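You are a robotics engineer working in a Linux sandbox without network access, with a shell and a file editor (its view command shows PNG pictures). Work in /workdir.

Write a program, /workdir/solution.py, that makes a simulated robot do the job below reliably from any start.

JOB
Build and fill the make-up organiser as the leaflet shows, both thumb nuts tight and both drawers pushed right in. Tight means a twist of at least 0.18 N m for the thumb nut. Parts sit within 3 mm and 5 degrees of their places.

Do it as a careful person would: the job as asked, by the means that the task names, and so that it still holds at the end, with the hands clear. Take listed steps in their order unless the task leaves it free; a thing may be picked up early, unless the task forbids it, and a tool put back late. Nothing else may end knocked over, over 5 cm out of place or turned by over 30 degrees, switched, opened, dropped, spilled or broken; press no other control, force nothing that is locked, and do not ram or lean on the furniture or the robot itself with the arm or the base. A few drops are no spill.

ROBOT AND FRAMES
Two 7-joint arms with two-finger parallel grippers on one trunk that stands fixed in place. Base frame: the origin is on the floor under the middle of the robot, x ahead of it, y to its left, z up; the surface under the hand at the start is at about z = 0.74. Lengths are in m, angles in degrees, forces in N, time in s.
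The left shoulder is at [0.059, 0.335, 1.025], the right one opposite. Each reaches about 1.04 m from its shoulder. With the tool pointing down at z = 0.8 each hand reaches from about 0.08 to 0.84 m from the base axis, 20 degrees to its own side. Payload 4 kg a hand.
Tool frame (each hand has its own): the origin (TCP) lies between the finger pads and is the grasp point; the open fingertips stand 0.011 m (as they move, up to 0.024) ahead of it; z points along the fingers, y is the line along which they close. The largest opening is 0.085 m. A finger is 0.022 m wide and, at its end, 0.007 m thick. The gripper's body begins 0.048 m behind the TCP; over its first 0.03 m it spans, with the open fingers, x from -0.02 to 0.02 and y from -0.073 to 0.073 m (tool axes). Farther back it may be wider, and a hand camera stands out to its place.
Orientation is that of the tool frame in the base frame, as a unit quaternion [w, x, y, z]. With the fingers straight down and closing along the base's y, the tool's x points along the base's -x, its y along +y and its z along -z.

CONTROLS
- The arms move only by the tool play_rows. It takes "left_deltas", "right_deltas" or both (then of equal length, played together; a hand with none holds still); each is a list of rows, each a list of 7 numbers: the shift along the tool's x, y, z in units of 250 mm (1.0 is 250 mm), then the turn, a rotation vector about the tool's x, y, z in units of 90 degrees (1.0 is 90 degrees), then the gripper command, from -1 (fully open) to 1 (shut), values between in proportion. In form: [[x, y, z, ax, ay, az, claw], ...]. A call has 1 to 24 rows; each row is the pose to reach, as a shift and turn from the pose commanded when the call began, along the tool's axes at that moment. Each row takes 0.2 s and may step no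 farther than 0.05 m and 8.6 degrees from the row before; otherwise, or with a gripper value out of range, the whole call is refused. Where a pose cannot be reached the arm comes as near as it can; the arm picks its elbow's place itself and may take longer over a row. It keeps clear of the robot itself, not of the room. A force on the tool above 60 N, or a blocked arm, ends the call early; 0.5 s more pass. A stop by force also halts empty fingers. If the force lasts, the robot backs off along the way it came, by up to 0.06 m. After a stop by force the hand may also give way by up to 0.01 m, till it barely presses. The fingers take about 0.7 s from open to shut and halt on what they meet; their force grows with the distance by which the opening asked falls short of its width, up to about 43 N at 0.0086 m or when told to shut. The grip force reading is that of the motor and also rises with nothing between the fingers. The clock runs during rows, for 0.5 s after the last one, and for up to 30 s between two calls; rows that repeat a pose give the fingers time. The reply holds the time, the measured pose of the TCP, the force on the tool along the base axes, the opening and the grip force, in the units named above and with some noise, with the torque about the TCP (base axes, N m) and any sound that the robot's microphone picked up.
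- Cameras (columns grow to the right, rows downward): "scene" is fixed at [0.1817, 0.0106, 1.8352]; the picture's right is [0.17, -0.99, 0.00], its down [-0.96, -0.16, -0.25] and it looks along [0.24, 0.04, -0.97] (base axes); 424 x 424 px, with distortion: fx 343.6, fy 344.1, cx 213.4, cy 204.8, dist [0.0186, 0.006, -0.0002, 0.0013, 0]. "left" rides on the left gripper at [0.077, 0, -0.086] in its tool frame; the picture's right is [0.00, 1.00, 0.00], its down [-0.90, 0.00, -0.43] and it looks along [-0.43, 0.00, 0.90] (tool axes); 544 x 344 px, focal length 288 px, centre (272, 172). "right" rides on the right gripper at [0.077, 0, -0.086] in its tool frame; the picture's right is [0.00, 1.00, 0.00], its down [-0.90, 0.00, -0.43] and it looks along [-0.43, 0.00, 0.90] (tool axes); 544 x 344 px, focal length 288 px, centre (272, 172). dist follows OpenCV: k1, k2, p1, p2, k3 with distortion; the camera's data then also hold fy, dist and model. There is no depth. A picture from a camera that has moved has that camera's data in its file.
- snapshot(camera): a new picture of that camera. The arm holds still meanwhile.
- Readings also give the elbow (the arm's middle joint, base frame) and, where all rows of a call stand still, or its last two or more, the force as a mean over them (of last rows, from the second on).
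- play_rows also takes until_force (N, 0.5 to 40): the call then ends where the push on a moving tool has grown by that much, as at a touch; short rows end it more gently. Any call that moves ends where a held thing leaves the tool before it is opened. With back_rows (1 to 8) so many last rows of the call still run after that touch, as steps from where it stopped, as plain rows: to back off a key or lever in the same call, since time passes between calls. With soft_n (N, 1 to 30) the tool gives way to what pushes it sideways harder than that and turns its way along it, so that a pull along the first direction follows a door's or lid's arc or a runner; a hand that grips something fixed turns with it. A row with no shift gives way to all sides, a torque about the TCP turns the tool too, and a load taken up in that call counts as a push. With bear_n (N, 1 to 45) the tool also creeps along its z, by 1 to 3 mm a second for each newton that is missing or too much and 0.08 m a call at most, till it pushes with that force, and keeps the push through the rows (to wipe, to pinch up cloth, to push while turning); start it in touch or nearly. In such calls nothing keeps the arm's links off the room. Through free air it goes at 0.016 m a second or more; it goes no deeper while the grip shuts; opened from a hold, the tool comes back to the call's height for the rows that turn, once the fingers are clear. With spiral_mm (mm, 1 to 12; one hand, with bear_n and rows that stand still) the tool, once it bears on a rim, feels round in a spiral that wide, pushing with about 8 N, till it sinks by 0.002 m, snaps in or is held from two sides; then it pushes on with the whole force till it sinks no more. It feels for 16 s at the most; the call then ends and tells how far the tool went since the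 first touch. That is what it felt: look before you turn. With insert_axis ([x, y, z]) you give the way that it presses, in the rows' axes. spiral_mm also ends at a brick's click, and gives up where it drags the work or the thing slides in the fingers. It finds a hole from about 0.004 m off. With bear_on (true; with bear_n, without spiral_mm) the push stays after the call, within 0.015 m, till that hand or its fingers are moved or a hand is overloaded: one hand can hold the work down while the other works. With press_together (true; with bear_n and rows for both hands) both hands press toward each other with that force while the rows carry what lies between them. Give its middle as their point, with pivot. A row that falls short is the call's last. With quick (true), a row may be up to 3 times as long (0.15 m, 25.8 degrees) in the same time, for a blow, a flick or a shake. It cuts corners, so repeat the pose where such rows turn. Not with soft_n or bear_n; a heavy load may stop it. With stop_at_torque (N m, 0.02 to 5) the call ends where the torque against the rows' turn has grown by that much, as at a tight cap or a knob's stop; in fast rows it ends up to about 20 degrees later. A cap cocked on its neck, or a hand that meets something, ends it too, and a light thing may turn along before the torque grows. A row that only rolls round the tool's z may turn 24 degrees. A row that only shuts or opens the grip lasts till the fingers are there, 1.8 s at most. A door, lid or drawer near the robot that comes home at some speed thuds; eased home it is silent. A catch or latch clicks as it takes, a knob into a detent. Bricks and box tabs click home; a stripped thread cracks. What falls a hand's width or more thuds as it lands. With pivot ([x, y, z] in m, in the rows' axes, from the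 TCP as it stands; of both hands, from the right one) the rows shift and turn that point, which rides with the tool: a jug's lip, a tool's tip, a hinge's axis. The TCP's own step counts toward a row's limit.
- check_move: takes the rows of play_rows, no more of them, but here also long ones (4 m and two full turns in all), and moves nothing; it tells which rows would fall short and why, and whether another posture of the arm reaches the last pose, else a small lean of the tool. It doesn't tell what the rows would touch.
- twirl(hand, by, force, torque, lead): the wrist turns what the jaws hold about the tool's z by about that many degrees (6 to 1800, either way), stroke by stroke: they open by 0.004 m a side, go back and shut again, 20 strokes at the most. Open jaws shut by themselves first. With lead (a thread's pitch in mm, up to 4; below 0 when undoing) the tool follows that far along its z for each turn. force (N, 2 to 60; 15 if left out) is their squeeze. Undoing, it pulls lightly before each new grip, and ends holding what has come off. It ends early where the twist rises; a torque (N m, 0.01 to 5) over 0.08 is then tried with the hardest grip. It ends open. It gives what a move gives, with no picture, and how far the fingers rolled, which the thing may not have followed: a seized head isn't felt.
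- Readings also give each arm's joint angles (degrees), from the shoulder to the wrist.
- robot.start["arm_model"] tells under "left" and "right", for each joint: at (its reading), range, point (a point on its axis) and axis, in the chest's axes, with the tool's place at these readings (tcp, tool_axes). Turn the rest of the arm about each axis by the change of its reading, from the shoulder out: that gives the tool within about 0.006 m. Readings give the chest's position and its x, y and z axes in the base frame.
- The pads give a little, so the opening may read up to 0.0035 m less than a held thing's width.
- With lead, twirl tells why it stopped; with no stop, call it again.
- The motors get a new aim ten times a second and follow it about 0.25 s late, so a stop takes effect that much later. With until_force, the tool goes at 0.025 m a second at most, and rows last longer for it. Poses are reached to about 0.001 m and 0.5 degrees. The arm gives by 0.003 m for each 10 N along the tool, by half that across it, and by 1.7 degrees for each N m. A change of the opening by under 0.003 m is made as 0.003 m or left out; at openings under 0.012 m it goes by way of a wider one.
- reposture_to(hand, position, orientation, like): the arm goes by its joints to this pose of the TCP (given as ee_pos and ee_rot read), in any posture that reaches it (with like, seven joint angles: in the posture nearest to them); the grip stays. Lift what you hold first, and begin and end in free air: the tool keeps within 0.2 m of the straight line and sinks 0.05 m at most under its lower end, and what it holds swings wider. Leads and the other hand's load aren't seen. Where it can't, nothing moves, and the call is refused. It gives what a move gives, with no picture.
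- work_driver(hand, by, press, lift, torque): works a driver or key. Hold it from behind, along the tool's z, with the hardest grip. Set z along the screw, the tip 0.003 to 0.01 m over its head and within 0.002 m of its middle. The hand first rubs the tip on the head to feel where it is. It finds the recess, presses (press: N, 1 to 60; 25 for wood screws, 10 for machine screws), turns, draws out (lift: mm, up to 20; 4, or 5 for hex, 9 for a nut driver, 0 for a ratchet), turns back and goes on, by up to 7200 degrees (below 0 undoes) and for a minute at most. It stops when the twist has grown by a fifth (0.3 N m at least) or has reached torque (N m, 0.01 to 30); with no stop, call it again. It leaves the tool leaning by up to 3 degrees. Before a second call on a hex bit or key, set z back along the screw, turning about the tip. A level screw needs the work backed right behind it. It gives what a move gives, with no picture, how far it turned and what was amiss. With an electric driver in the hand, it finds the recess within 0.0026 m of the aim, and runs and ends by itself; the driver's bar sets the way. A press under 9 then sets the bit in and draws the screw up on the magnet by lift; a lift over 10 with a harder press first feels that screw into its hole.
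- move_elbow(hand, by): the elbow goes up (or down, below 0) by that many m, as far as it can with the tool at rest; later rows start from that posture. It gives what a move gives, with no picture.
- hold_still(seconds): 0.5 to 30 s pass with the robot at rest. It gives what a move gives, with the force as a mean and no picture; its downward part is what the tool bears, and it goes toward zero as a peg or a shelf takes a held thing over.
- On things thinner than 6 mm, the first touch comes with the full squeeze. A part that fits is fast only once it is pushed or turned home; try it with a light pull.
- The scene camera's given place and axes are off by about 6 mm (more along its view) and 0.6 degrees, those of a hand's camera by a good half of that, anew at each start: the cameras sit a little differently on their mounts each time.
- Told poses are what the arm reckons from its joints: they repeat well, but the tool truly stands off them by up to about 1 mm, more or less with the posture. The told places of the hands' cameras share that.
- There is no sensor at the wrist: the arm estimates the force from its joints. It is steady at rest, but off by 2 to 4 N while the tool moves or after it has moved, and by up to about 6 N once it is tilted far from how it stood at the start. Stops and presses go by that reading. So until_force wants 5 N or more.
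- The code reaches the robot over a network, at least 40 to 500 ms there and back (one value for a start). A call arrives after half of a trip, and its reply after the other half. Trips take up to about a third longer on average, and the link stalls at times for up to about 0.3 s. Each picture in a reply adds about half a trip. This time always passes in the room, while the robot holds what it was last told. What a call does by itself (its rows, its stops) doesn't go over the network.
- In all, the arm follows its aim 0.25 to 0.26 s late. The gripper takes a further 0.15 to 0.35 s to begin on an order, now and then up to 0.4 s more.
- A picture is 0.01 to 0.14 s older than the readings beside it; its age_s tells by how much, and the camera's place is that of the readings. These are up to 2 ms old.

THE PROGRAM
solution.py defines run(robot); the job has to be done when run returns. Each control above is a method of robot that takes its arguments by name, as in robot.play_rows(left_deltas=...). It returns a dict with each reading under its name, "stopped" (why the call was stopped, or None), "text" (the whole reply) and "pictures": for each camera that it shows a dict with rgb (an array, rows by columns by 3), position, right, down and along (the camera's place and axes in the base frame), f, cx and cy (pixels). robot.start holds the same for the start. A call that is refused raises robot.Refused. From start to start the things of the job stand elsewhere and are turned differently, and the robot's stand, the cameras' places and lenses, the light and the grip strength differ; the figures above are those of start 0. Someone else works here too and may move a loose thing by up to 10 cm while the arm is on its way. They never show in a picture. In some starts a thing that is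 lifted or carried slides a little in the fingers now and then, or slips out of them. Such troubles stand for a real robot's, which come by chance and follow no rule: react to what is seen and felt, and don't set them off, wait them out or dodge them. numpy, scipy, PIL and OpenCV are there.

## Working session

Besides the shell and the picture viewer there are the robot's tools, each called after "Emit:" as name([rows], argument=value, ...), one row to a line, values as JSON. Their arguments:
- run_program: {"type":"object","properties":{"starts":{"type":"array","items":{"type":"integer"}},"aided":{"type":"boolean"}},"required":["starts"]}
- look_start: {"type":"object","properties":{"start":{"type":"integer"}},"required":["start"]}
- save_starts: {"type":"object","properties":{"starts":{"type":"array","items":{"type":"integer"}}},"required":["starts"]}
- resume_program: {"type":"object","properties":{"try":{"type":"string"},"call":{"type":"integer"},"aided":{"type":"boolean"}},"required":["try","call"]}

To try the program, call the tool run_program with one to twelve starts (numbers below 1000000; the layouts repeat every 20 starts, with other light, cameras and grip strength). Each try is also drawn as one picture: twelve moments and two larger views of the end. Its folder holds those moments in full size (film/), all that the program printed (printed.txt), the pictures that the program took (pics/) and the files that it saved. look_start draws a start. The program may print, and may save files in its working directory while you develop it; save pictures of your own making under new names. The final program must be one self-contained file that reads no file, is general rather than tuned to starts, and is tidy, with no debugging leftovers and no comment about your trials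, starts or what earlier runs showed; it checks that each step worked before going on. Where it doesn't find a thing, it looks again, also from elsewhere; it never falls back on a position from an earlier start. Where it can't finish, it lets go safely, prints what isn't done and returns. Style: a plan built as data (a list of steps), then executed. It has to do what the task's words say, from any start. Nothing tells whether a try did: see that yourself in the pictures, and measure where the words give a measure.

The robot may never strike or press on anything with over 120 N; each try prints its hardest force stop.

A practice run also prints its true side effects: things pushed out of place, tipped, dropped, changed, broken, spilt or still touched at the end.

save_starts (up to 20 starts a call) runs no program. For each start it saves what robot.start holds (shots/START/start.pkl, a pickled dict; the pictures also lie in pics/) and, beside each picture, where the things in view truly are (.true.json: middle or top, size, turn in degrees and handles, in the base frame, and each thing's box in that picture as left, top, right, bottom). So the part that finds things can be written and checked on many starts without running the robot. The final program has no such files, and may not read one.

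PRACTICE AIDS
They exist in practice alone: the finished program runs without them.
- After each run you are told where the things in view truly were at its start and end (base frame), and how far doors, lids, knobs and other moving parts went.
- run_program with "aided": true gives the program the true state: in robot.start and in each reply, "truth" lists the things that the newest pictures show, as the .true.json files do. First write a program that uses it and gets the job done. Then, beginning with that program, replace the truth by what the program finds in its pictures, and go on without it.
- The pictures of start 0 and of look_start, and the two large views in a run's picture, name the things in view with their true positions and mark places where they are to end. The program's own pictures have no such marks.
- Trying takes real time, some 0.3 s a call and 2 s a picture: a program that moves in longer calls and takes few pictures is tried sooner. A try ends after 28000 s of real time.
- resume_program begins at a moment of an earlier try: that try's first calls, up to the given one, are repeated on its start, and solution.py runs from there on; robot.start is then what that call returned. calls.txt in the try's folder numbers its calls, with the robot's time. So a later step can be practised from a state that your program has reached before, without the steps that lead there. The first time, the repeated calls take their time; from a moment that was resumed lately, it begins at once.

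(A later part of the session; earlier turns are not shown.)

```bash
cd /workdir && cat src/f_find.py src/g_grips.py
```

```text
# ---------------------------------------------------------------- finding parts on the table

# Ranges of hue (degrees), saturation and brightness, all against the table's grey.
COLOURS = {"pine": ((55, 75), (0.11, 0.40), (1.0, 9)), "oak": ((52, 72), (0.14, 0.42), (0.35, 1.7)),
           "cherry": ((41, 57), (0.12, 0.38), (0.7, 9)), "pink": ((5, 43), (0.07, 0.32), (0.5, 9)),
           "green": ((140, 215), (0.04, 0.4), (0.3, 9)), "purple": ((262, 318), (0.06, 0.5), (0.2, 9)),
           "gold": ((60, 95), (0.15, 0.8), (0.3, 9)), "red": ((15, 37), (0.30, 2), (0.5, 9)),
           "orange": ((43, 60), (0.28, 0.8), (0.6, 9)), "white": ((-20, 380), (-1, 0.11), (1.3, 9)),
           "black": ((-20, 380), (-1, 0.2), (-1, 0.72))}
GOLD_END = 0.030


def within(values, limits, softness):
    return np.clip(np.minimum(values - limits[0], limits[1] - values) / softness + 0.5, 0, 1)


def silhouette(view, pose, shape, mask, near=0.02):
    """Clear the mask where a shape stands in the view."""
    for box in shape.boxes:
        local = apply(inv(view.camera()) @ pose, np.stack(np.meshgrid(*box), -1).reshape(-1, 3))
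        ahead, behind = local[local[:, 2] > near], local[local[:, 2] <= near]
        cuts = [a + (b - a) * (a[2] - near) / (a[2] - b[2]) for a in ahead for b in behind]
        if len(ahead):
            corners = np.round(view.pixels(np.vstack([ahead] + cuts))).astype(np.int32)
            cv2.fillConvexPoly(mask, cv2.convexHull(corners), 0)


class Evidence:
    """What a view tells about things that aren't known yet: colours and edges where nothing known stands."""

    def __init__(self, view, known):
        self.view = view
        self.open = np.ones(view.rgb.shape[:2], np.uint8)
        for hand in HANDS:
            silhouette(view, view.tools[hand], view.grippers[hand], self.open)
        for thing in known:
            silhouette(view, thing.placed(view.tools), thing.shape, self.open)
        self.open = cv2.erode(self.open, np.ones((5, 5)), borderValue=0)
        pixels = view.smooth[::4, ::4].reshape(-1, 3) + 1
        level = pixels.mean(1)
        greys = pixels[(np.abs(pixels / level[:, None] - 1).max(1) < 0.2) & (level > 50) & (level < 170)]
        red, green, blue = np.moveaxis(view.smooth / (np.median(greys, 0) if len(greys) else 95.0), 2, 0)
        across, up = red - green, (red + green - 2 * blue) / np.sqrt(3)
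        self.hue = np.degrees(np.arctan2(up, across)) % 360
        self.saturation = np.hypot(across, up) / (red + green + blue + 0.1)
        self.brightness = np.maximum(np.maximum(red, green), blue)
        tone = np.sqrt(view.smooth + 15)
        along_x, along_y = (cv2.Sobel(tone, cv2.CV_32F, *order) / 8 for order in ((1, 0), (0, 1)))
        self.tensor = cv2.GaussianBlur(np.dstack([(along_x ** 2).sum(2), (along_x * along_y).sum(2),
                                                  (along_y ** 2).sum(2)]), (0, 0), 1.0)

    def likeness(self, colour):
        hue, saturation, brightness = COLOURS[colour]
        around = 1
        if colour == "black":
            around = np.where(self.open, np.minimum(self.brightness, 1.2), 0.85).astype(np.float32)
            around = cv2.morphologyEx(around, cv2.MORPH_CLOSE, np.ones((25, 25))) + 0.01
        return (within(self.hue, hue, 6) * within(self.saturation, saturation, 0.04)
                * within(self.brightness / around, brightness, 0.2) * self.open).astype(np.float32)


def paints(thing, count, random):
    """Points on a thing, and the colour of each."""
    points = thing.shape.surface(0.004)
    if thing.kind == "wall":
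        points = points[points[:, 2] > np.where(points[:, 1] < -0.002, DECK_Z - 1, WALL_TOP - 1) * MM]
    if thing.kind == "leaflet":
        points = points[(points[:, 1] == 0) & (points[:, 2] < 0.12)]
    gold = (thing.kind == "lipstick") & (points[:, 2] < GOLD_END)
    gold |= (thing.kind == "drawer") & (points[:, 1] < -DRAWER[1] / 2 * MM - 0.004)
    chance = np.where(gold, 0.25 / max(gold.sum(), 1), 0.75 / (~gold).sum())
    drawn = random.choice(len(points), count, p=chance / chance.sum())
    return points[drawn], np.where(gold[drawn], "gold", thing.colour)


class Template:
    """A thing and its riders at rest on the table: coloured points, edge points and a ring around them.

    Its places are rows of x, y, yaw, the height of its lowest point, and tilts about x and y (m and radians).
    """

    def __init__(self, thing, riders, rest, random):
        family = [(thing, rest)] + [(rider, rest @ rider.pose) for rider in riders]
        painted = [paints(member, 64 // len(family), random) if member.colour else (np.zeros((0, 3)), [])
                   for member, _ in family]
        self.points = np.vstack([apply(pose, points) for (_, pose), (points, _) in zip(family, painted)])
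        self.colours = np.concatenate([colours for _, colours in painted])
        edges = np.vstack([np.c_[apply(pose, member.shape.points), member.shape.tangents @ pose[:3, :3].T]
                           for member, pose in family])
        edges = edges[random.choice(len(edges), 80)]
        self.edges, self.tangents = edges[:, :3], edges[:, 3:]
        corners = np.vstack([apply(pose, member.shape.surface(0.02)) for member, pose in family])
        self.low, self.high = corners.min(0), corners.max(0)
        low, high = self.low - 0.012, self.high + 0.012
        self.reach = np.linalg.norm(high[:2] - low[:2]) / 2
        self.ring = np.array([(*(low + (high - low) * share)[:2], 0) for t in np.arange(6) / 6
                              for share in ((t, 0, 0), (1, t, 0), (1 - t, 1, 0), (0, 1 - t, 0))])

    def poses(self, places):
        poses = np.tile(np.eye(4), (len(places), 1, 1))
        poses[:, :3, :3] = Rotation.from_euler("zxy", places[:, (2, 4, 5)]).as_matrix()
        lowest = np.minimum(poses[:, 2, :3] * self.low, poses[:, 2, :3] * self.high).sum(1) - self.low[2]
        poses[:, :3, 3] = np.c_[places[:, :2], TABLE + np.abs(places[:, 3]) - lowest]
        return poses

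    def rate(self, places, layers, edges):
        """How well the template fits at each place."""
        poses = self.poses(places)
        sums, weights = np.zeros((3, len(places))), np.zeros((3, len(places)))
        for evidence, likeness in layers:
            view, known = evidence.view, evidence.open.astype(np.float32)
            relative = (inv(view.camera()) @ poses)[:, :3].astype(np.float32)
            origins = relative[:, :, 3]
            near = view.inside(view.pixels(origins), -view.focal * self.reach / np.maximum(origins[:, 2:], 0.05))
            if not near.any():
                continue
            relative = relative[near]

            def seen(points):
                local = relative @ np.c_[points, np.ones(len(points))].T.astype(np.float32)
                return view.pixels(local.transpose(0, 2, 1)).astype(np.float32)

            def read(image, pixels):
                return cv2.remap(image, pixels, None, cv2.INTER_LINEAR)

            inner, ring = seen(self.points), seen(self.ring)
            ring[self.shadowed(-np.einsum("nij,ni->nj", relative[:, :, :3], relative[:, :, 3]))] = -9
            for colour, image in likeness.items():
                sums[0, near] += read(image, inner[:, self.colours == colour]).sum(1) / len(self.points)
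            sums[1, near] += np.max([read(image, ring) for image in likeness.values()], 0).mean(1)
            weights[0, near] += read(known, inner).mean(1)
            weights[1, near] += read(known, ring).mean(1)
            if edges:
                at = seen(self.edges)
                dx, dy = np.moveaxis(unit(seen(self.edges + 0.001 * self.tangents) - at), 2, 0)
                xx, xy, yy = np.moveaxis(read(evidence.tensor, at), 2, 0)
                across = xx * dy * dy - 2 * xy * dx * dy + yy * dx * dx
                counted = read(known, at)
                sums[2, near] += (np.maximum(2 * across - xx - yy, 0) / (xx + yy + 0.03) * counted).mean(1)
                weights[2, near] += counted.mean(1)
        colour, spill, edge = sums / (weights + [[0.8], [0.05], [0.4]])
        return (colour - spill) * (0.2 + edge if edges else 1)

    def shadowed(self, eyes):
        """Which of the ring's points the thing itself may hide from each eye."""
        ray = eyes[:, None, :2] - self.ring[:, :2] + 1e-9
        first, second = ((side[:2] - self.ring[:, :2]) / ray for side in (self.low, self.high))
        enter, leave = np.minimum(first, second).max(2), np.maximum(first, second).min(2)
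        return (leave > np.maximum(enter, 0)) & (enter < self.high[2] / eyes[:, 2:])

    def guesses(self, layers, count, height, random):
        """Level places, up to this high above the table, at which some point of the template lies on a pixel of its colour."""
        places = []
        for evidence, likeness in layers:
            camera = evidence.view.camera()
            for colour, image in likeness.items():
                blobs = (image > 0.4).astype(np.uint8)
                _, labels, sizes, _ = cv2.connectedComponentsWithStats(blobs)
                rows, columns = np.nonzero(blobs & (sizes[labels, 4] > 8))
                if not len(rows):
                    continue
                chance = sizes[labels[rows, columns], 4] ** -0.6
                drawn = random.choice(len(rows), count // len(layers) // len(likeness), p=chance / chance.sum())
                rays = np.c_[(np.c_[columns, rows][drawn] - evidence.view.centre) / evidence.view.focal, np.ones(len(drawn))]
                rays = rays @ camera[:3, :3].T
                x, y, z = random.choice(self.points[self.colours == colour], len(drawn)).T
                yaw, lift = random.uniform(-np.pi, np.pi, len(drawn)), random.uniform(0, height, len(drawn))
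                hits = camera[:3, 3] + rays * ((TABLE + lift + z - camera[2, 3]) / np.minimum(rays[:, 2], -0.05))[:, None]
                places.append(np.c_[hits[:, 0] - np.cos(yaw) * x + np.sin(yaw) * y,
                                    hits[:, 1] - np.sin(yaw) * x - np.cos(yaw) * y, yaw, lift, 0 * yaw, 0 * yaw])
        return np.vstack(places + [np.zeros((0, 6))])

    def search(self, layers, allowed, tumbled, random):
        """The likeliest poses with their ratings, found by scattering ever less around the best so far."""
        places = self.guesses(layers, 8000, 0.08 * tumbled, random)
        places = places[allowed(places)]
        if not len(places):
            return []
        scale = np.array([1, 1, 1 / self.reach, 1, 1.5 / self.reach, 1.5 / self.reach])
        stages = 24 if tumbled else 10
        for stage, scatter in enumerate(np.geomspace(0.25 * self.reach, 0.001, stages)):
            ratings, best = self.rate(places, layers, stage >= 0.2 * stages), []
            ratings[~allowed(places)] = -1
            while len(best) < (40 if stage < 0.4 * stages else 10) and ratings.max() > -1:
                best.append((ratings.max(), places[ratings.argmax()]))
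                away = places - best[-1][1]
                away[:, 2] = wrap(away[:, 2], 2 * np.pi)
                ratings[np.linalg.norm(away / scale, axis=1) < 0.004 + 0.2 * self.reach] = -1
            places = np.array([place for _, place in best])
            young = np.repeat(places, 50 if tumbled else 25, 0)
            young += random.normal(0, scatter, young.shape) * scale * (1, 1, 1, tumbled, tumbled, tumbled)
            places = np.vstack([places, places + (0, 0, np.pi, 0, 0, 0), young])
        return [(rating, self.poses(place[None])[0]) for rating, place in best]


def rests_of(kind):
    """The ways in which a thing may stand or lie on the table, its usual one first."""
    turns = {"wall": [("y", 90), ("y", -90)], "mirror": [("x", 90), ("x", -90)], "divider": [("x", 90)],
             "nut": [("x", 0), ("x", 180)], "lipstick": [("x", 0), ("x", 90)], "cup": [("x", 0), ("x", 90), ("y", 90)],
             "drawer": [("x", 0), ("x", 180), ("x", -90), ("y", 90), ("y", -90)]}.get(kind, [("x", 0)])
    corners = [apply(turn(*each), SHAPES[kind].corners) for each in turns]
    rests = [shift(*-points.mean(0)[:2], -points[:, 2].min()) @ turn(*each) for each, points in zip(turns, corners)]
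    return {"base": [at(0, 0, BASE_TOP)], "deck": [at(0, 0, 11)] + rests, "leaflet": [turn("x", -28)]}.get(kind, rests)


def vacant(points, things):
    """Which of these places on the table (x, y) aren't taken by one of the things."""
    free = np.ones(len(points), bool)
    for thing in things:
        local = apply(inv(thing.placed()), np.c_[points, np.full(len(points), TABLE + 0.01)])
        free &= ~((local[:, :2] > thing.shape.low[:2] - 0.006) & (local[:, :2] < thing.shape.high[:2] + 0.006)
                  & (np.abs(local[:, 2:]) < 0.2)).all(1)
    return free


def locate(thing, riders, rests, views, known, allowed, tumbled=False):
    """Put a thing where the views show it best. Gives how sure that is: colour rating and share of edges.

    A tumbled thing may lie tilted, and on top of others.
    """
    random = np.random.default_rng(0)
    masks = [other for other in known if not tumbled or other.kind == "leaflet" or other.colour == thing.colour]
    evidences = [Evidence(view, masks) for view in views]
    colours = {"gold", *(member.colour for member in [thing] + riders)}
    likeness = [{colour: evidence.likeness(colour) for colour in colours} for evidence in evidences]
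    standing = [other for other in known if other.holder is None and not tumbled]
    options = []
    for rest in rests:
        template = Template(thing, riders, rest, random)
        layers = [(evidence, {colour: images[colour] for colour in sorted(set(template.colours))})
                  for evidence, images in zip(evidences, likeness)]
        found = template.search(layers, lambda places: allowed(places) & vacant(places[:, :2], standing), tumbled, random)
        options += [(rating * (1 if rest is rests[0] else 0.8), pose @ rest) for rating, pose in found]
    options.sort(key=lambda option: -option[0])
    results = [(0.0, 0.0, thing.pose)]
    for rating, pose in options[:6]:
        if rating > 0.5 * options[0][0] > 0:
            thing.holder, thing.pose = None, pose
            share = fit({thing: TUMBLED if tumbled else STANDING}, views, known + [thing] + riders, (4, 2.5, 1.5), riders=riders)[thing]
            results.append((rating, share, thing.pose))
    rating, share, thing.pose = max(results, key=lambda result: result[0] * min(result[1], 0.75) ** 3)
    return rating, share


def relocate(thing, riders, last, views, known, allowed):
    """Find a thing that was last known at a pose: there or straight below, else on the table, else on top of others.

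    Tells whether it was found.
    """
    scene, rests = known + [thing] + riders, rests_of(thing.kind)
    height = apply(last, thing.shape.corners)[:, 2].min() - TABLE if thing.kind in PARTS else 0
    starts = nearby(last) + [moved(last, -depth * UP) for depth in np.arange(0.003, height + 0.002, 0.003)]
    starts.sort(key=lambda start: -edge_share(thing, start, views, scene, 3))
    share = best_fit(thing, starts[:9], JOLTED if height > 0.003 else SLID, views, scene, riders=riders)
    outcomes = [(share * in_sight(thing, views, scene) - 0.1, thing.pose)]
    log("   below", round(share, 2), md(inv(last) @ thing.pose))  #dbg
    for tumbled in (False, True) if thing.kind in PARTS else (False,):
        if max(share for share, _ in outcomes) < 0.75:
            rating, share = locate(thing, riders, rests, views, known, allowed, tumbled)
            outcomes.append((share * (rating > 0.17) - 0.08 * tumbled, thing.pose))
            log("   located", tumbled, round(rating, 2), round(share, 2), md(thing.pose))  #dbg
    share, thing.pose = max(outcomes, key=lambda outcome: outcome[0])
    return share > 0.55


# ---------------------------------------------------------------- ways to hold the parts

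def box_gaps(boxes, poses, others):
    """The least gap between `boxes` at each of the poses and the boxes `others`; below 0 where they overlap."""
    own = poses[:, :3, :3].transpose(0, 2, 1)
    fixed = np.broadcast_to(np.eye(3), own.shape)
    axes = np.concatenate([fixed, own, np.cross(own[:, :, None], fixed[:, None]).reshape(-1, 9, 3)], 1)
    lengths = np.linalg.norm(axes, axis=2, keepdims=True)
    axes = np.where(lengths > 1e-3, axes / (lengths + 1e-9), axes[:, :1]).transpose(0, 2, 1).astype(np.float32)
    turned = own.astype(np.float32) @ axes
    middles = boxes.mean(2) @ turned + poses[:, None, :3, 3] @ axes
    halves = np.ptp(boxes, axis=2) / 2 @ np.abs(turned)
    gaps = np.abs(middles[:, :, None] - (others.mean(2) @ axes)[:, None])
    gaps -= halves[:, :, None] + (np.ptp(others, axis=2) / 2 @ np.abs(axes))[:, None]
    return gaps.max(3).min((1, 2))


def separation(shape, poses, other, pose, enough=0.04):
    """How far a shape at each of the poses stays from another; exact only up to `enough`."""
    poses = inv(pose) @ poses
    gaps = np.linalg.norm(np.maximum(np.abs(poses[:, :3, :3] @ shape.middle + poses[:, :3, 3] - other.middle)
                                     - (other.high - other.middle), 0), axis=1) - shape.radius
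    for boxes, others in ((shape.bounds, other.bounds), (shape.boxes, other.bounds), (shape.boxes, other.boxes)):
        near = gaps < enough
        if near.any():
            gaps[near] = box_gaps(boxes, poses[near], others)
    return gaps


class Grip(NamedTuple):
    """The tool's pose in a part's frame, the width held and the opening around it (mm), and how poor a hold it is."""
    pose: np.ndarray
    width: int
    opening: int
    cost: float


@lru_cache(None)
def grips_of(kind):
    found = []
    for closing, width, opening, cost, leans, spots in pinches(kind):
        down = unit(closing * closing[2] - UP) if abs(closing[2]) < 0.99 else np.array([0, 1.0, 0])
        for lean in leans:
            along = Rotation.from_rotvec(np.radians(lean) * closing).apply(down)
            for side in (1, -1):
                axes = np.c_[np.cross(side * closing, along), side * closing, along]
                poses = np.array([frame(np.array(spot) * MM + along * (depth * MM - fingertip(width * MM)), axes)
                                  for spot, depth in spots])
                fitting = np.flatnonzero(separation(gripper_shape(opening), poses, SHAPES[kind], np.eye(4)) > 0.0012)
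                found += [Grip(poses[index], width, opening, cost + 0.25 * index + blindness(SHAPES[kind], poses[index], width))
                          for index in fitting[:2]]
    return found


def blindness(shape, tool, width):
    """A cost for a grip in which the hand's own camera sees little of the part."""
    camera = tool @ CAMERA_MOUNT
    across, down, depth = apply(inv(camera), shape.points).T
    shown = (np.abs(across) < 0.9 * depth) & (np.abs(down) < 0.57 * depth)
    shown &= ~hidden(shape.points, camera[:3, 3], [(shape, np.eye(4), -0.0002), (gripper_shape(width), tool, 0.0008)])
    levers = np.linalg.norm(shape.points - tool[:3, 3], axis=1)
    return 2 * np.exp(-levers[shown].sum() / levers.sum() / 0.06)


@lru_cache(None)
def pushes_of(kind):
    """Poses in which the shut fingers touch a drawer's knob from the front."""
    found = []
    for roll, pitch, spin in product((-40, -20, -10, 0, 10, 20, 40), (-16, -13, *range(-10, 61, 10)), (90, -90)):
        axes = rot("y", roll) @ rot("x", pitch) @ rot("z", spin) @ rot("y", 180)
        tip = np.array([0, -DRAWER[1] / 2 - KNOB_LENGTH, KNOB_Z]) * MM
        start = frame(tip + axes[:, 2] * (7 * MM * np.cos(np.radians(1.5 * pitch)) - fingertip(0)), axes)
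        poses = moved([start] * 150, np.outer(np.arange(150), (0, -0.2 * MM, 0)))
        touching = np.flatnonzero(separation(gripper_shape(0), poses, SHAPES[kind], np.eye(4)) < 0)
        found.append(Grip(poses[touching[-1]], 0, 0, abs(roll) / 40 + abs(pitch) / 20))
    return found


def pinches(kind):
    """Closing direction, width, opening, cost and leans of each pinch, and spots with the fingertips' depth past them."""
    x, y, z = np.eye(3)
    upper = range(-60, 61, 10)
    if kind == "wall":
        return [(x, 5, 20, 0, upper, [((0, 28, 58), 14), ((0, 28, 63), 11)]),
                (x, 5, 20, 0.3, upper, [((0, 48, 58), 14)]), (x, 5, 20, 0.3, upper, [((0, 8, 58), 14)]),
                (x, 5, 20, 1, upper, [((0, -36, 28), 12)]),
                (z, 52, 66, 2, (-90, 90), [((0, -33, 18.8), 1)]), (z, 75, 85, 2, (-90, 90), [((0, 7, 37.5), 1)])]
    if kind in ("mirror", "divider"):
        middle = [(0, 160), (-25, 152), (25, 152)] if kind == "mirror" else [(0, 58)]
        return ([(y, 5, 20, 0, upper, [((along, 0, height), 15)]) for along, height in middle]
                + [(y, 5, 20, abs(along) / 100, upper, [((along, 0, 58), 14)]) for along in (-100, -86, -72, 72, 86, 100)]
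                + [(z, 75, 85, 2 + abs(along) / 100, (0, 180), [((along, 0, 37.5), 1)]) for along in (-105, -72, -20, 20, 72, 105)])
    if kind == "deck":
        return ([(y, 57, 68, 0, range(-50, 51, 10), [((end, 0, 2.5), 9), ((end, 0, 2.5), 5)]) for end in (-160, 160)]
                + [(y, 57, 72, 3, [0], [((along, 0, 2.5), 1)]) for along in (-155, -100, 0, 100, 155)])
    if kind == "nut":
        return ([(rot("z", yaw) @ x, 26, 42, 0, [0], [((0, 0, 6.5), 3.5)]) for yaw in range(0, 180, 15)]
                + [(rot("z", yaw) @ x, 26, 42, 2, [-20, 20], [((0, 0, 9), 2.5)]) for yaw in range(0, 180, 30)])
    if kind == "drawer":
        knob = [((0, out, KNOB_Z), depth) for out, depth in ((-38, 8), (-40, 8), (-42, 8), (-44, 7), (-46, 6), (-49, 5))]
        return ([(rot("y", roll) @ x, 15, 32, abs(roll) / 60, range(-75, 76, 15), knob) for roll in range(-45, 46, 15)]
                + [(x, 15, 32, 2, (150, 180, 210), knob)]
                + [(y, 3, 18, 1.5, upper, [((0, 27.7, 27), 10)])]
                + [(x, 3, 16, 1.5, upper, [((side, -12.5, 28), 10), ((side, -9, 28), 10), ((side, 0, 27), 10)])
                   for side in (-38.2, 38.2)])
    if kind == "cup":
        return ([(y, 36, 50, abs(along) / 60, upper, [((along, 0, 88), 10), ((along, 0, 91), 7)]) for along in (-18, 0, 18)]
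                + [(x, 3, 16, 1, upper, [((side, 0, 88), 10), ((side, 0, 92), 7)]) for side in (-37.7, 37.7)]
                + [(x, 78, 85, 1.5, upper, [((0, 0, 88), 10), ((0, 0, 91), 7)])])
    return ([(closing, 18, 32, 0, upper, [((0, 0, 74), 10), ((0, 0, 75), 7)]) for closing in (x, y)]
            + [(closing, 18, 32, 1, (-90, -72, -60, 60, 72, 90), [((0, 0, height), 1.5)]) for closing in (x, y) for height in (70, 25)])


def symmetries(kind):
    """The turns that leave a part as it was."""
    count = {"divider": 2, "deck": 2, "cup": 2, "lipstick": 4, "nut": 24}.get(kind, 1)
    return [turn("z", 360 * index / count) for index in range(count)]
```

```bash
cd /workdir && cat src/h_plan.py
```

```text
# ---------------------------------------------------------------- planning moves

ROOMY = 0.025
BACK = 0.05
LIFT = np.array([0 * UP, 0.03 * UP])
TRUNK = Shape([[(-300, 150), (-450, 450), (0, 1150)]])
TABLE_TOP = Shape([[(0, 1500), (-1500, 1500), (-700, 0)]])


class Berth(NamedTuple):
    """A pose for a part, and the shifts that lead from there out into free air."""
    pose: np.ndarray
    way: np.ndarray


class Meeting(NamedTuple):
    """A pose in the air at which the other hand takes a part over, and its grip."""
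    pose: np.ndarray
    grip: Grip


@lru_cache(None)
def limb_shape(length):
    return Shape([[span(0, 100), span(0, 100), (-length / MM - 30, 50)]])


def other_hand(hand):
    return HANDS[1 - HANDS.index(hand)]


def cheapest(costs, count):
    """The indices of the least finite costs."""
    order = np.argsort(costs, axis=None, kind="stable")[:count]
    return [np.unravel_index(index, costs.shape) for index in order if np.isfinite(costs.flat[index])]


class Planner:
    """Tells which poses and ways are free, from the things known and the arms' build."""

    def __init__(self, start, things):
        self.things = things
        self.arms = {hand: Kinematics(start, hand) for hand in HANDS}
        self.ignored = []
        self.area = None

    def obstacles(self, moving=None):
        return [(thing.shape, thing.placed()) for thing in self.things
                if thing.holder not in HANDS and thing is not moving and thing not in self.ignored]

    def clearance(self, shape, poses, obstacles):
        gaps = np.full(len(poses), 0.04)
        for other, pose in obstacles + [(TABLE_TOP, shift(z=TABLE)), (TRUNK, np.eye(4))]:
            gaps = np.minimum(gaps, separation(shape, poses, other, pose))
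        return gaps

    def room(self, hand, tools):
        """The least room of the joints (degrees) at each of the poses, whatever the stack's shape."""
        arm = self.arms[hand]
        return arm.room(arm.solve(tools.reshape(-1, 4, 4))).reshape(tools.shape[:-2])

    def limbs(self, hand, tools):
        """The forearm's and the upper arm's shapes and poses."""
        arm = self.arms[hand]
        elbows, wrists = arm.bones(arm.solve(tools))
        limbs = []
        for start, end, length in ((elbows, wrists, arm.fore), (arm.shoulder, elbows, arm.upper)):
            along = unit(end - start)
            across = unit(np.cross(along, (0.01, 0.02, 1)))
            poses = np.tile(np.eye(4), (len(tools), 1, 1))
            poses[:, :3, :3], poses[:, :3, 3] = np.stack([across, np.cross(along, across), along], 2), end
            limbs.append((limb_shape(length), poses))
        return limbs

    def hand_clearance(self, hand, tools, opening, obstacles):
        """How far the gripper and the forearm stay from everything at each of these poses."""
        gaps = self.clearance(gripper_shape(opening), tools, obstacles)
        forearm, poses = self.limbs(hand, tools)[0]
        for other, pose in obstacles:
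            gaps = np.minimum(gaps, separation(forearm, poses, other, pose))
        return gaps

    def arm_clearance(self, hand, tools, load, other):
        """How far an arm and its load stay from the other arm, which is given as (tool pose, load)."""
        def bodies(name, poses, held):
            return (self.limbs(name, poses) + [(gripper_shape(60), poses)]
                    + ([(held.shape, poses @ held.pose)] if held else []))
        theirs = bodies(other_hand(hand), other[0][None], other[1])
        return np.min([separation(shape, poses, their, pose[0], 0.1)
                       for shape, poses in bodies(hand, tools, load) for their, pose in theirs], 0)

    def rate(self, hand, thing, grips, berth):
        """The cost of each grip on a part that comes to a berth or leaves it; inf where it can't be done."""
        tools = berth.pose @ np.array([grip.pose for grip in grips])
        shifts = np.vstack([berth.way[:1]] + [np.linspace(a, b, 3)[1:] for a, b in zip(berth.way, berth.way[1:])])
        carried = np.stack([moved(tools, step) for step in shifts], 1)
        emptied = np.stack([carried[:, 0] @ shift(z=-back) for back in (0, BACK / 2, BACK)], 1)
        room = self.room(hand, np.concatenate([carried, emptied], 1)).min(1)
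        gaps, obstacles = np.where((room > 0) & (tools[:, 2, 2] < -0.25), 0.04, -1), self.obstacles(thing)
        for stack, sizes in ((emptied, [grip.opening for grip in grips]), (carried, [grip.width for grip in grips])):
            for size in set(sizes):
                some = (gaps > 0.0012) & (np.array(sizes) == size)
                if some.any():
                    least = self.hand_clearance(hand, stack[some].reshape(-1, 4, 4), size, obstacles)
                    gaps[some] = np.minimum(gaps[some], least.reshape(some.sum(), -1).min(1))
        loose = [(other.shape, other.pose) for other in self.things
                 if other.holder is None and other is not thing and other.kind in STANDERS and other not in self.ignored]
        if min([separation(thing.shape, moved([berth.pose] * len(shifts), shifts), *pair).min() for pair in loose] + [1]) < 0:
            gaps[:] = -1
        costs = (np.array([grip.cost for grip in grips]) / 2 + 3 * (1 + tools[:, 2, 2]) - 1.5 * self.arms[hand].sign * tools[:, 1, 3]
                 + 1.5 * np.exp(-np.maximum(room, 0) / 10) + np.exp(-np.maximum(gaps, 0) / 0.004))
        return np.where(gaps > 0.0012, costs, np.inf)

    def rate_seatings(self, hand, thing, grips, berth):
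        """Costs by symmetry of the part (rows) and grip (columns). A nut is turned, so the tool must stand upright on it."""
        turned = [grip._replace(pose=symmetry @ grip.pose) for symmetry in symmetries(thing.kind) for grip in grips]
        costs = self.rate(hand, thing, turned, berth).reshape(-1, len(grips))
        return np.where([thing.kind == "nut" and grip.pose[2, 2] > -0.985 for grip in grips], np.inf, costs)

    def route(self, hand, start, spin, goal, opening, load=None, other=None, moving=None, effort=0):
        """Rows that lead from one tool pose to another through free air, or None.

        The hand leaves and arrives along straight lines; between those its joints move evenly.
        Where that finds no roomy way, up to `effort` ways that bulge out at random are tried.
        """
        arm, obstacles = self.arms[hand], self.obstacles(moving)

        def clearance(tools):
            gaps = self.hand_clearance(hand, tools, opening, obstacles)
            if load:
                gaps = np.minimum(gaps, self.clearance(load.shape, tools @ load.pose, obstacles))
            if other:
                gaps = np.minimum(gaps, self.arm_clearance(hand, tools, load, other) * 0.5)
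            return gaps

        def lowness(pose):
            """A cost for crossing the table so low that a thing that was moved meanwhile could be in the way."""
            lowest = apply(pose @ load.pose, load.shape.corners)[:, 2].min() if load else np.inf
            crossing = np.linalg.norm((goal - start)[:2, 3]) > 0.1
            return 0.2 * (crossing and min(lowest, pose[2, 3] - 0.025) < TABLE + 0.105)

        def exits(pose):
            inward = unit((arm.shoulder - pose[:3, 3]) * (1, 1, 0))
            least = min(clearance(pose[None])[0] - 0.0005, 0.008)
            found = [(lowness(pose), np.zeros((0, 4, 4)), pose)] if least >= 0.008 else []
            back, slant = -pose[:3, 2], unit(UP + inward)
            for first, second in ((UP, UP), (back, UP), (UP, slant), (unit(2 * UP + inward),) * 2, (back, slant),
                                  (unit(UP + 2 * inward), slant), (back, back)):
                line = moved([pose] * 11, np.cumsum([0.02 * first] * 3 + [0.03 * second] * 8, 0))
                gaps, room = clearance(line), arm.room(arm.solve(line) * (1, 1, 1, 1, 1, 0))
                good = np.cumprod((gaps >= least) & (room > -3))
                found += [(0.03 * index + 0.001 * len(found) + lowness(line[index]), line[:index + 1], line[index])
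                          for index in (1, 2, 4, 6, 8, 10) if good[index] and gaps[index] > 0.012]
            return found

        pairs = sorted(product(exits(start), exits(goal)), key=lambda pair: pair[0][0] + pair[1][0])
        random, best = np.random.default_rng(0), (0.008, None)
        courses = [(pair, np.zeros(6)) for pair in pairs[:6] + pairs[6::max(len(pairs) // 30, 1)] + pairs[-3:]]
        courses += [(pairs[random.integers(len(pairs))], random.normal(0, (10, 8, 8, 15, 10, 30)) * index / effort * 2)
                    for index in range(effort if pairs else 0)]
        for ((_, out, first), (_, back, last)), bulge in courses:
            ends = arm.solve(np.array([first, last]))
            ends[0, 5] = spin + wrap(ends[0, 5] - spin)

            def joints(shares):
                return ends[0] + np.outer(shares, ends[1] - ends[0]) + np.outer(np.sin(np.pi * shares), bulge)

            if bulge.any() and best[0] > 0.016:
                break
            if arm.room(joints(np.linspace(0, 1, 9))).min() < min(arm.room(ends).min() - 1, 5):
                continue
            fine = arm.forward(joints(np.linspace(0, 1, 40)))
            steps = np.maximum(np.linalg.norm(np.diff(fine[:, :3, 3], axis=0), axis=1) / 0.04,
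                               Rotation.from_matrix((inv(fine[:-1]) @ fine[1:])[:, :3, :3]).magnitude() / np.radians(7.2))
            travel = np.r_[0, np.cumsum(steps)]
            shares = np.interp(np.linspace(0, travel[-1], 2 * int(travel[-1]) + 3), travel, np.linspace(0, 1, 40))
            middle = arm.forward(joints(shares))
            gaps = clearance(middle)
            away = np.linalg.norm(middle[:, None, :3, 3] - middle[[0, -1], :3, 3], axis=2)
            least = (gaps + np.maximum(ROOMY + 0.002 - gaps[[0, -1]] - 0.3 * away, 0).max(1)).min()
            if least > best[0] and gaps.min() > 0.006:
                best = (least, np.concatenate([out, middle[2::2], back[-2::-1], [goal]]))
            if best[0] >= ROOMY:
                break
        return best[1]

    def can_carry(self, hand, thing, grip, start, goal):
        """Whether a part can be carried from one pose to another in this grip."""
        start, goal = start @ grip.pose, goal @ grip.pose
        spin = self.arms[hand].solve(start[None])[0, 5]
        return self.route(hand, start, spin, goal, grip.width, Thing(thing.kind, inv(grip.pose)), moving=thing) is not None

    def twist(self, hand, starts, goals):
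        """A cost for how far the wrist has to spin between tool poses."""
        spins = [self.arms[hand].solve(poses.reshape(-1, 4, 4))[:, 5].reshape(poses.shape[:-2]) for poses in (starts, goals)]
        return np.abs(spins[1] - spins[0]) / 250

    def seating(self, hand, thing, grip, start, berth):
        """The berth, turned so that a part held in this grip can be brought there from `start`, or None."""
        goals = berth.pose @ np.array(symmetries(thing.kind))
        costs = self.rate_seatings(hand, thing, [grip], berth)[:, 0] + self.twist(hand, start @ grip.pose, goals @ grip.pose)
        for index, in cheapest(costs, 3):
            if self.can_carry(hand, thing, grip, start, moved(goals[index], berth.way[-1])):
                return Berth(goals[index], berth.way)
        return None

    def good_grips(self, hand, thing, berth, count):
        grips = grips_of(thing.kind)
        return [grips[index] for index, in cheapest(self.rate_seatings(hand, thing, grips, berth).min(0), count)]

    def spot(self, hand, thing, grip, start, takers, shunned=None):
        """A free berth on the table for a held part, from which one of the takers (hand, grip) can fetch it."""
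        grid = np.array(list(product(np.arange(0.2, 0.8, 0.025), np.arange(-0.6, 0.6, 0.025))))
        grid = grid[[cv2.pointPolygonTest(self.area, (x, y), True) > thing.shape.radius / 2 for x, y in grid]]
        if shunned is not None:
            grid = grid[np.linalg.norm(grid[:, None] - shunned[:, :2], axis=2).min(1) > 0.16]
        poses = np.array([flat(x, y, TABLE, yaw) for x, y in grid for yaw in range(0, 360, 30)]).reshape(-1, 4, 4)
        gaps = np.min([separation(thing.shape, poses, *pair) for pair in self.obstacles(thing)], 0)
        poses, gaps = poses[gaps > 0.012], np.minimum(gaps[gaps > 0.012], 0.04)
        if not len(poses) or not takers:
            return None
        rooms = np.array([self.room(name, poses @ other.pose) for name, other in takers])
        rooms = np.minimum(np.minimum(rooms, self.room(hand, poses @ grip.pose)), 25)
        costs = -rooms / 25 - gaps / 0.03 + np.linalg.norm(poses[:, :3, 3] - start[:3, 3], axis=1)
        costs = np.where(rooms > 3, costs + 0.05 * np.arange(len(takers))[:, None], np.inf)
        for index, in cheapest(costs.min(0), 60):
            berth, (name, other) = Berth(poses[index], LIFT), takers[costs[:, index].argmin()]
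            if (np.isfinite(self.rate(hand, thing, [grip], berth) + self.rate(name, thing, [other], berth))[0]
                    and self.can_carry(hand, thing, grip, start, moved(berth.pose, LIFT[-1]))):
                return berth
        return None

    def meeting(self, hand, thing, grip, start, offered):
        """A meeting at which the other hand takes a held part over in one of the offered grips, or None."""
        taker, obstacles = other_hand(hand), self.obstacles(thing)
        turns = np.concatenate([euler("zx", *np.array(list(product(range(0, 360, 15), (0, 90, -90)))).T),
                                Rotation.random(200, random_state=0).as_matrix()])
        poses = np.array([frame(place, rotation) for rotation in turns
                          for place in product((0.38, 0.48), (-0.1, 0, 0.1), (1.0, 1.08))]) @ shift(*-thing.shape.middle)
        poses = poses[np.min([self.room(hand, poses @ grip.pose @ shift(z=-back)) for back in (0, BACK)], 0) > 5]
        backs = np.array([shift(z=-back) for back in (0, BACK / 2, BACK)])
        apart_by = np.array([min(separation(gripper_shape(other.opening), other.pose @ backs, gripper_shape(grip.opening),
                                            grip.pose @ back).min() for back in backs) for other in offered])
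        costs = np.where(apart_by > 0.012, 0.02 * np.arange(len(offered)) - 50 * np.minimum(apart_by, 0.04), np.inf)
        for index, in cheapest(costs, 6) if len(poses) else []:
            given, taken = poses @ grip.pose, poses @ offered[index].pose
            rooms = np.minimum(self.room(hand, given), self.room(taker, taken[:, None] @ backs).min(1))
            costs = np.where(rooms > 5, given[:, 2, 2] + taken[:, 2, 2] - np.minimum(rooms, 25) / 25, np.inf)
            for which, in cheapest(costs, 60):
                limbs = [self.limbs(name, tools[which][None]) for name, tools in ((hand, given), (taker, taken))]
                if (min(separation(*first, second[0], second[1][0], 0.1)[0] for first, second in product(*limbs)) > 0.06
                        and self.hand_clearance(taker, taken[which] @ backs, offered[index].opening, obstacles).min() > 0.03
                        and self.clearance(thing.shape, poses[which][None], obstacles)[0] > 0.03
                        and self.can_carry(hand, thing, grip, start, poses[which])):
                    return Meeting(poses[which], offered[index])
        return None

    def detour(self, hand, thing, grip, start, offers):
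        """Where a held part goes so as to change its grip for one of the offers (hand: grips), or None."""
        if thing.kind in STANDERS:
            berth = self.spot(hand, thing, grip, start, [(name, other) for name in HANDS for other in offers[name][:12]])
            if berth:
                return berth
        return self.meeting(hand, thing, grip, start, offers[other_hand(hand)]) if offers[other_hand(hand)] else None

    def offers(self, thing, berth):
        return {hand: self.good_grips(hand, thing, berth, 80) for hand in HANDS}

    def fetching(self, things, berth, shunned=()):
        """Which hand is to pick up which of the things, and in which grip, for it to get to the berth; or None."""
        grips, goals = grips_of(things[0].kind), berth.pose @ np.array(symmetries(things[0].kind))
        held = np.array([grip.pose for grip in grips])
        takes = np.array([[self.rate(hand, thing, grips, Berth(thing.placed(), LIFT)) for hand in HANDS] for thing in things])
        puts = np.array([self.rate_seatings(hand, things[0], grips, berth) for hand in HANDS])
        twists = np.array([[self.twist(hand, thing.placed() @ held, goals[:, None] @ held) for hand in HANDS] for thing in things])
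        for which, side, index in cheapest((takes[:, :, None] + puts + twists).min(2), 12):
            thing, hand = things[which], HANDS[side]
            if self.seating(hand, thing, grips[index], moved(thing.placed(), LIFT[-1]), berth):
                return hand, thing, grips[index]
        offers = self.offers(things[0], berth)
        for side in HANDS:
            if things[0].kind not in STANDERS and not offers[other_hand(side)]:
                takes[:, HANDS.index(side)] = np.inf
        candidates = cheapest(takes, 200)
        for which, side, index in candidates[:4] + candidates[4::5] if any(offers.values()) else []:
            thing, hand = things[which], HANDS[side]
            if self.detour(hand, thing, grips[index], moved(thing.placed(), LIFT[-1]), offers):
                return hand, thing, grips[index]
        return None

    def viewpoints(self, hand, target, distances, tilts, others=()):
        """Free tool poses from which the camera has the target a little above its picture's middle."""
        distance, tilt, azimuth, roll = np.array(list(product(distances, tilts, range(0, 360, 30), range(0, 360, 45)))).T
        cameras = np.tile(np.eye(4), (len(roll), 1, 1))
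        cameras[:, :3, :3] = euler("ZYZ", azimuth, 180 - tilt, roll)
        cameras[:, :3, 3] = target - distance[:, None] * cameras[:, :3, 2]
        tools = cameras @ turn("x", -8) @ inv(CAMERA_MOUNT)
        tools = tools[(self.room(hand, tools) > 10) & (tools[:, 2, 2] < -0.1)]
        if len(tools):
            tools = tools[self.hand_clearance(hand, tools, 85, self.obstacles()) > 0.03]
        for other in others:
            if len(tools):
                tools = tools[self.arm_clearance(hand, tools, None, other) > 0.06]
        return tools
```

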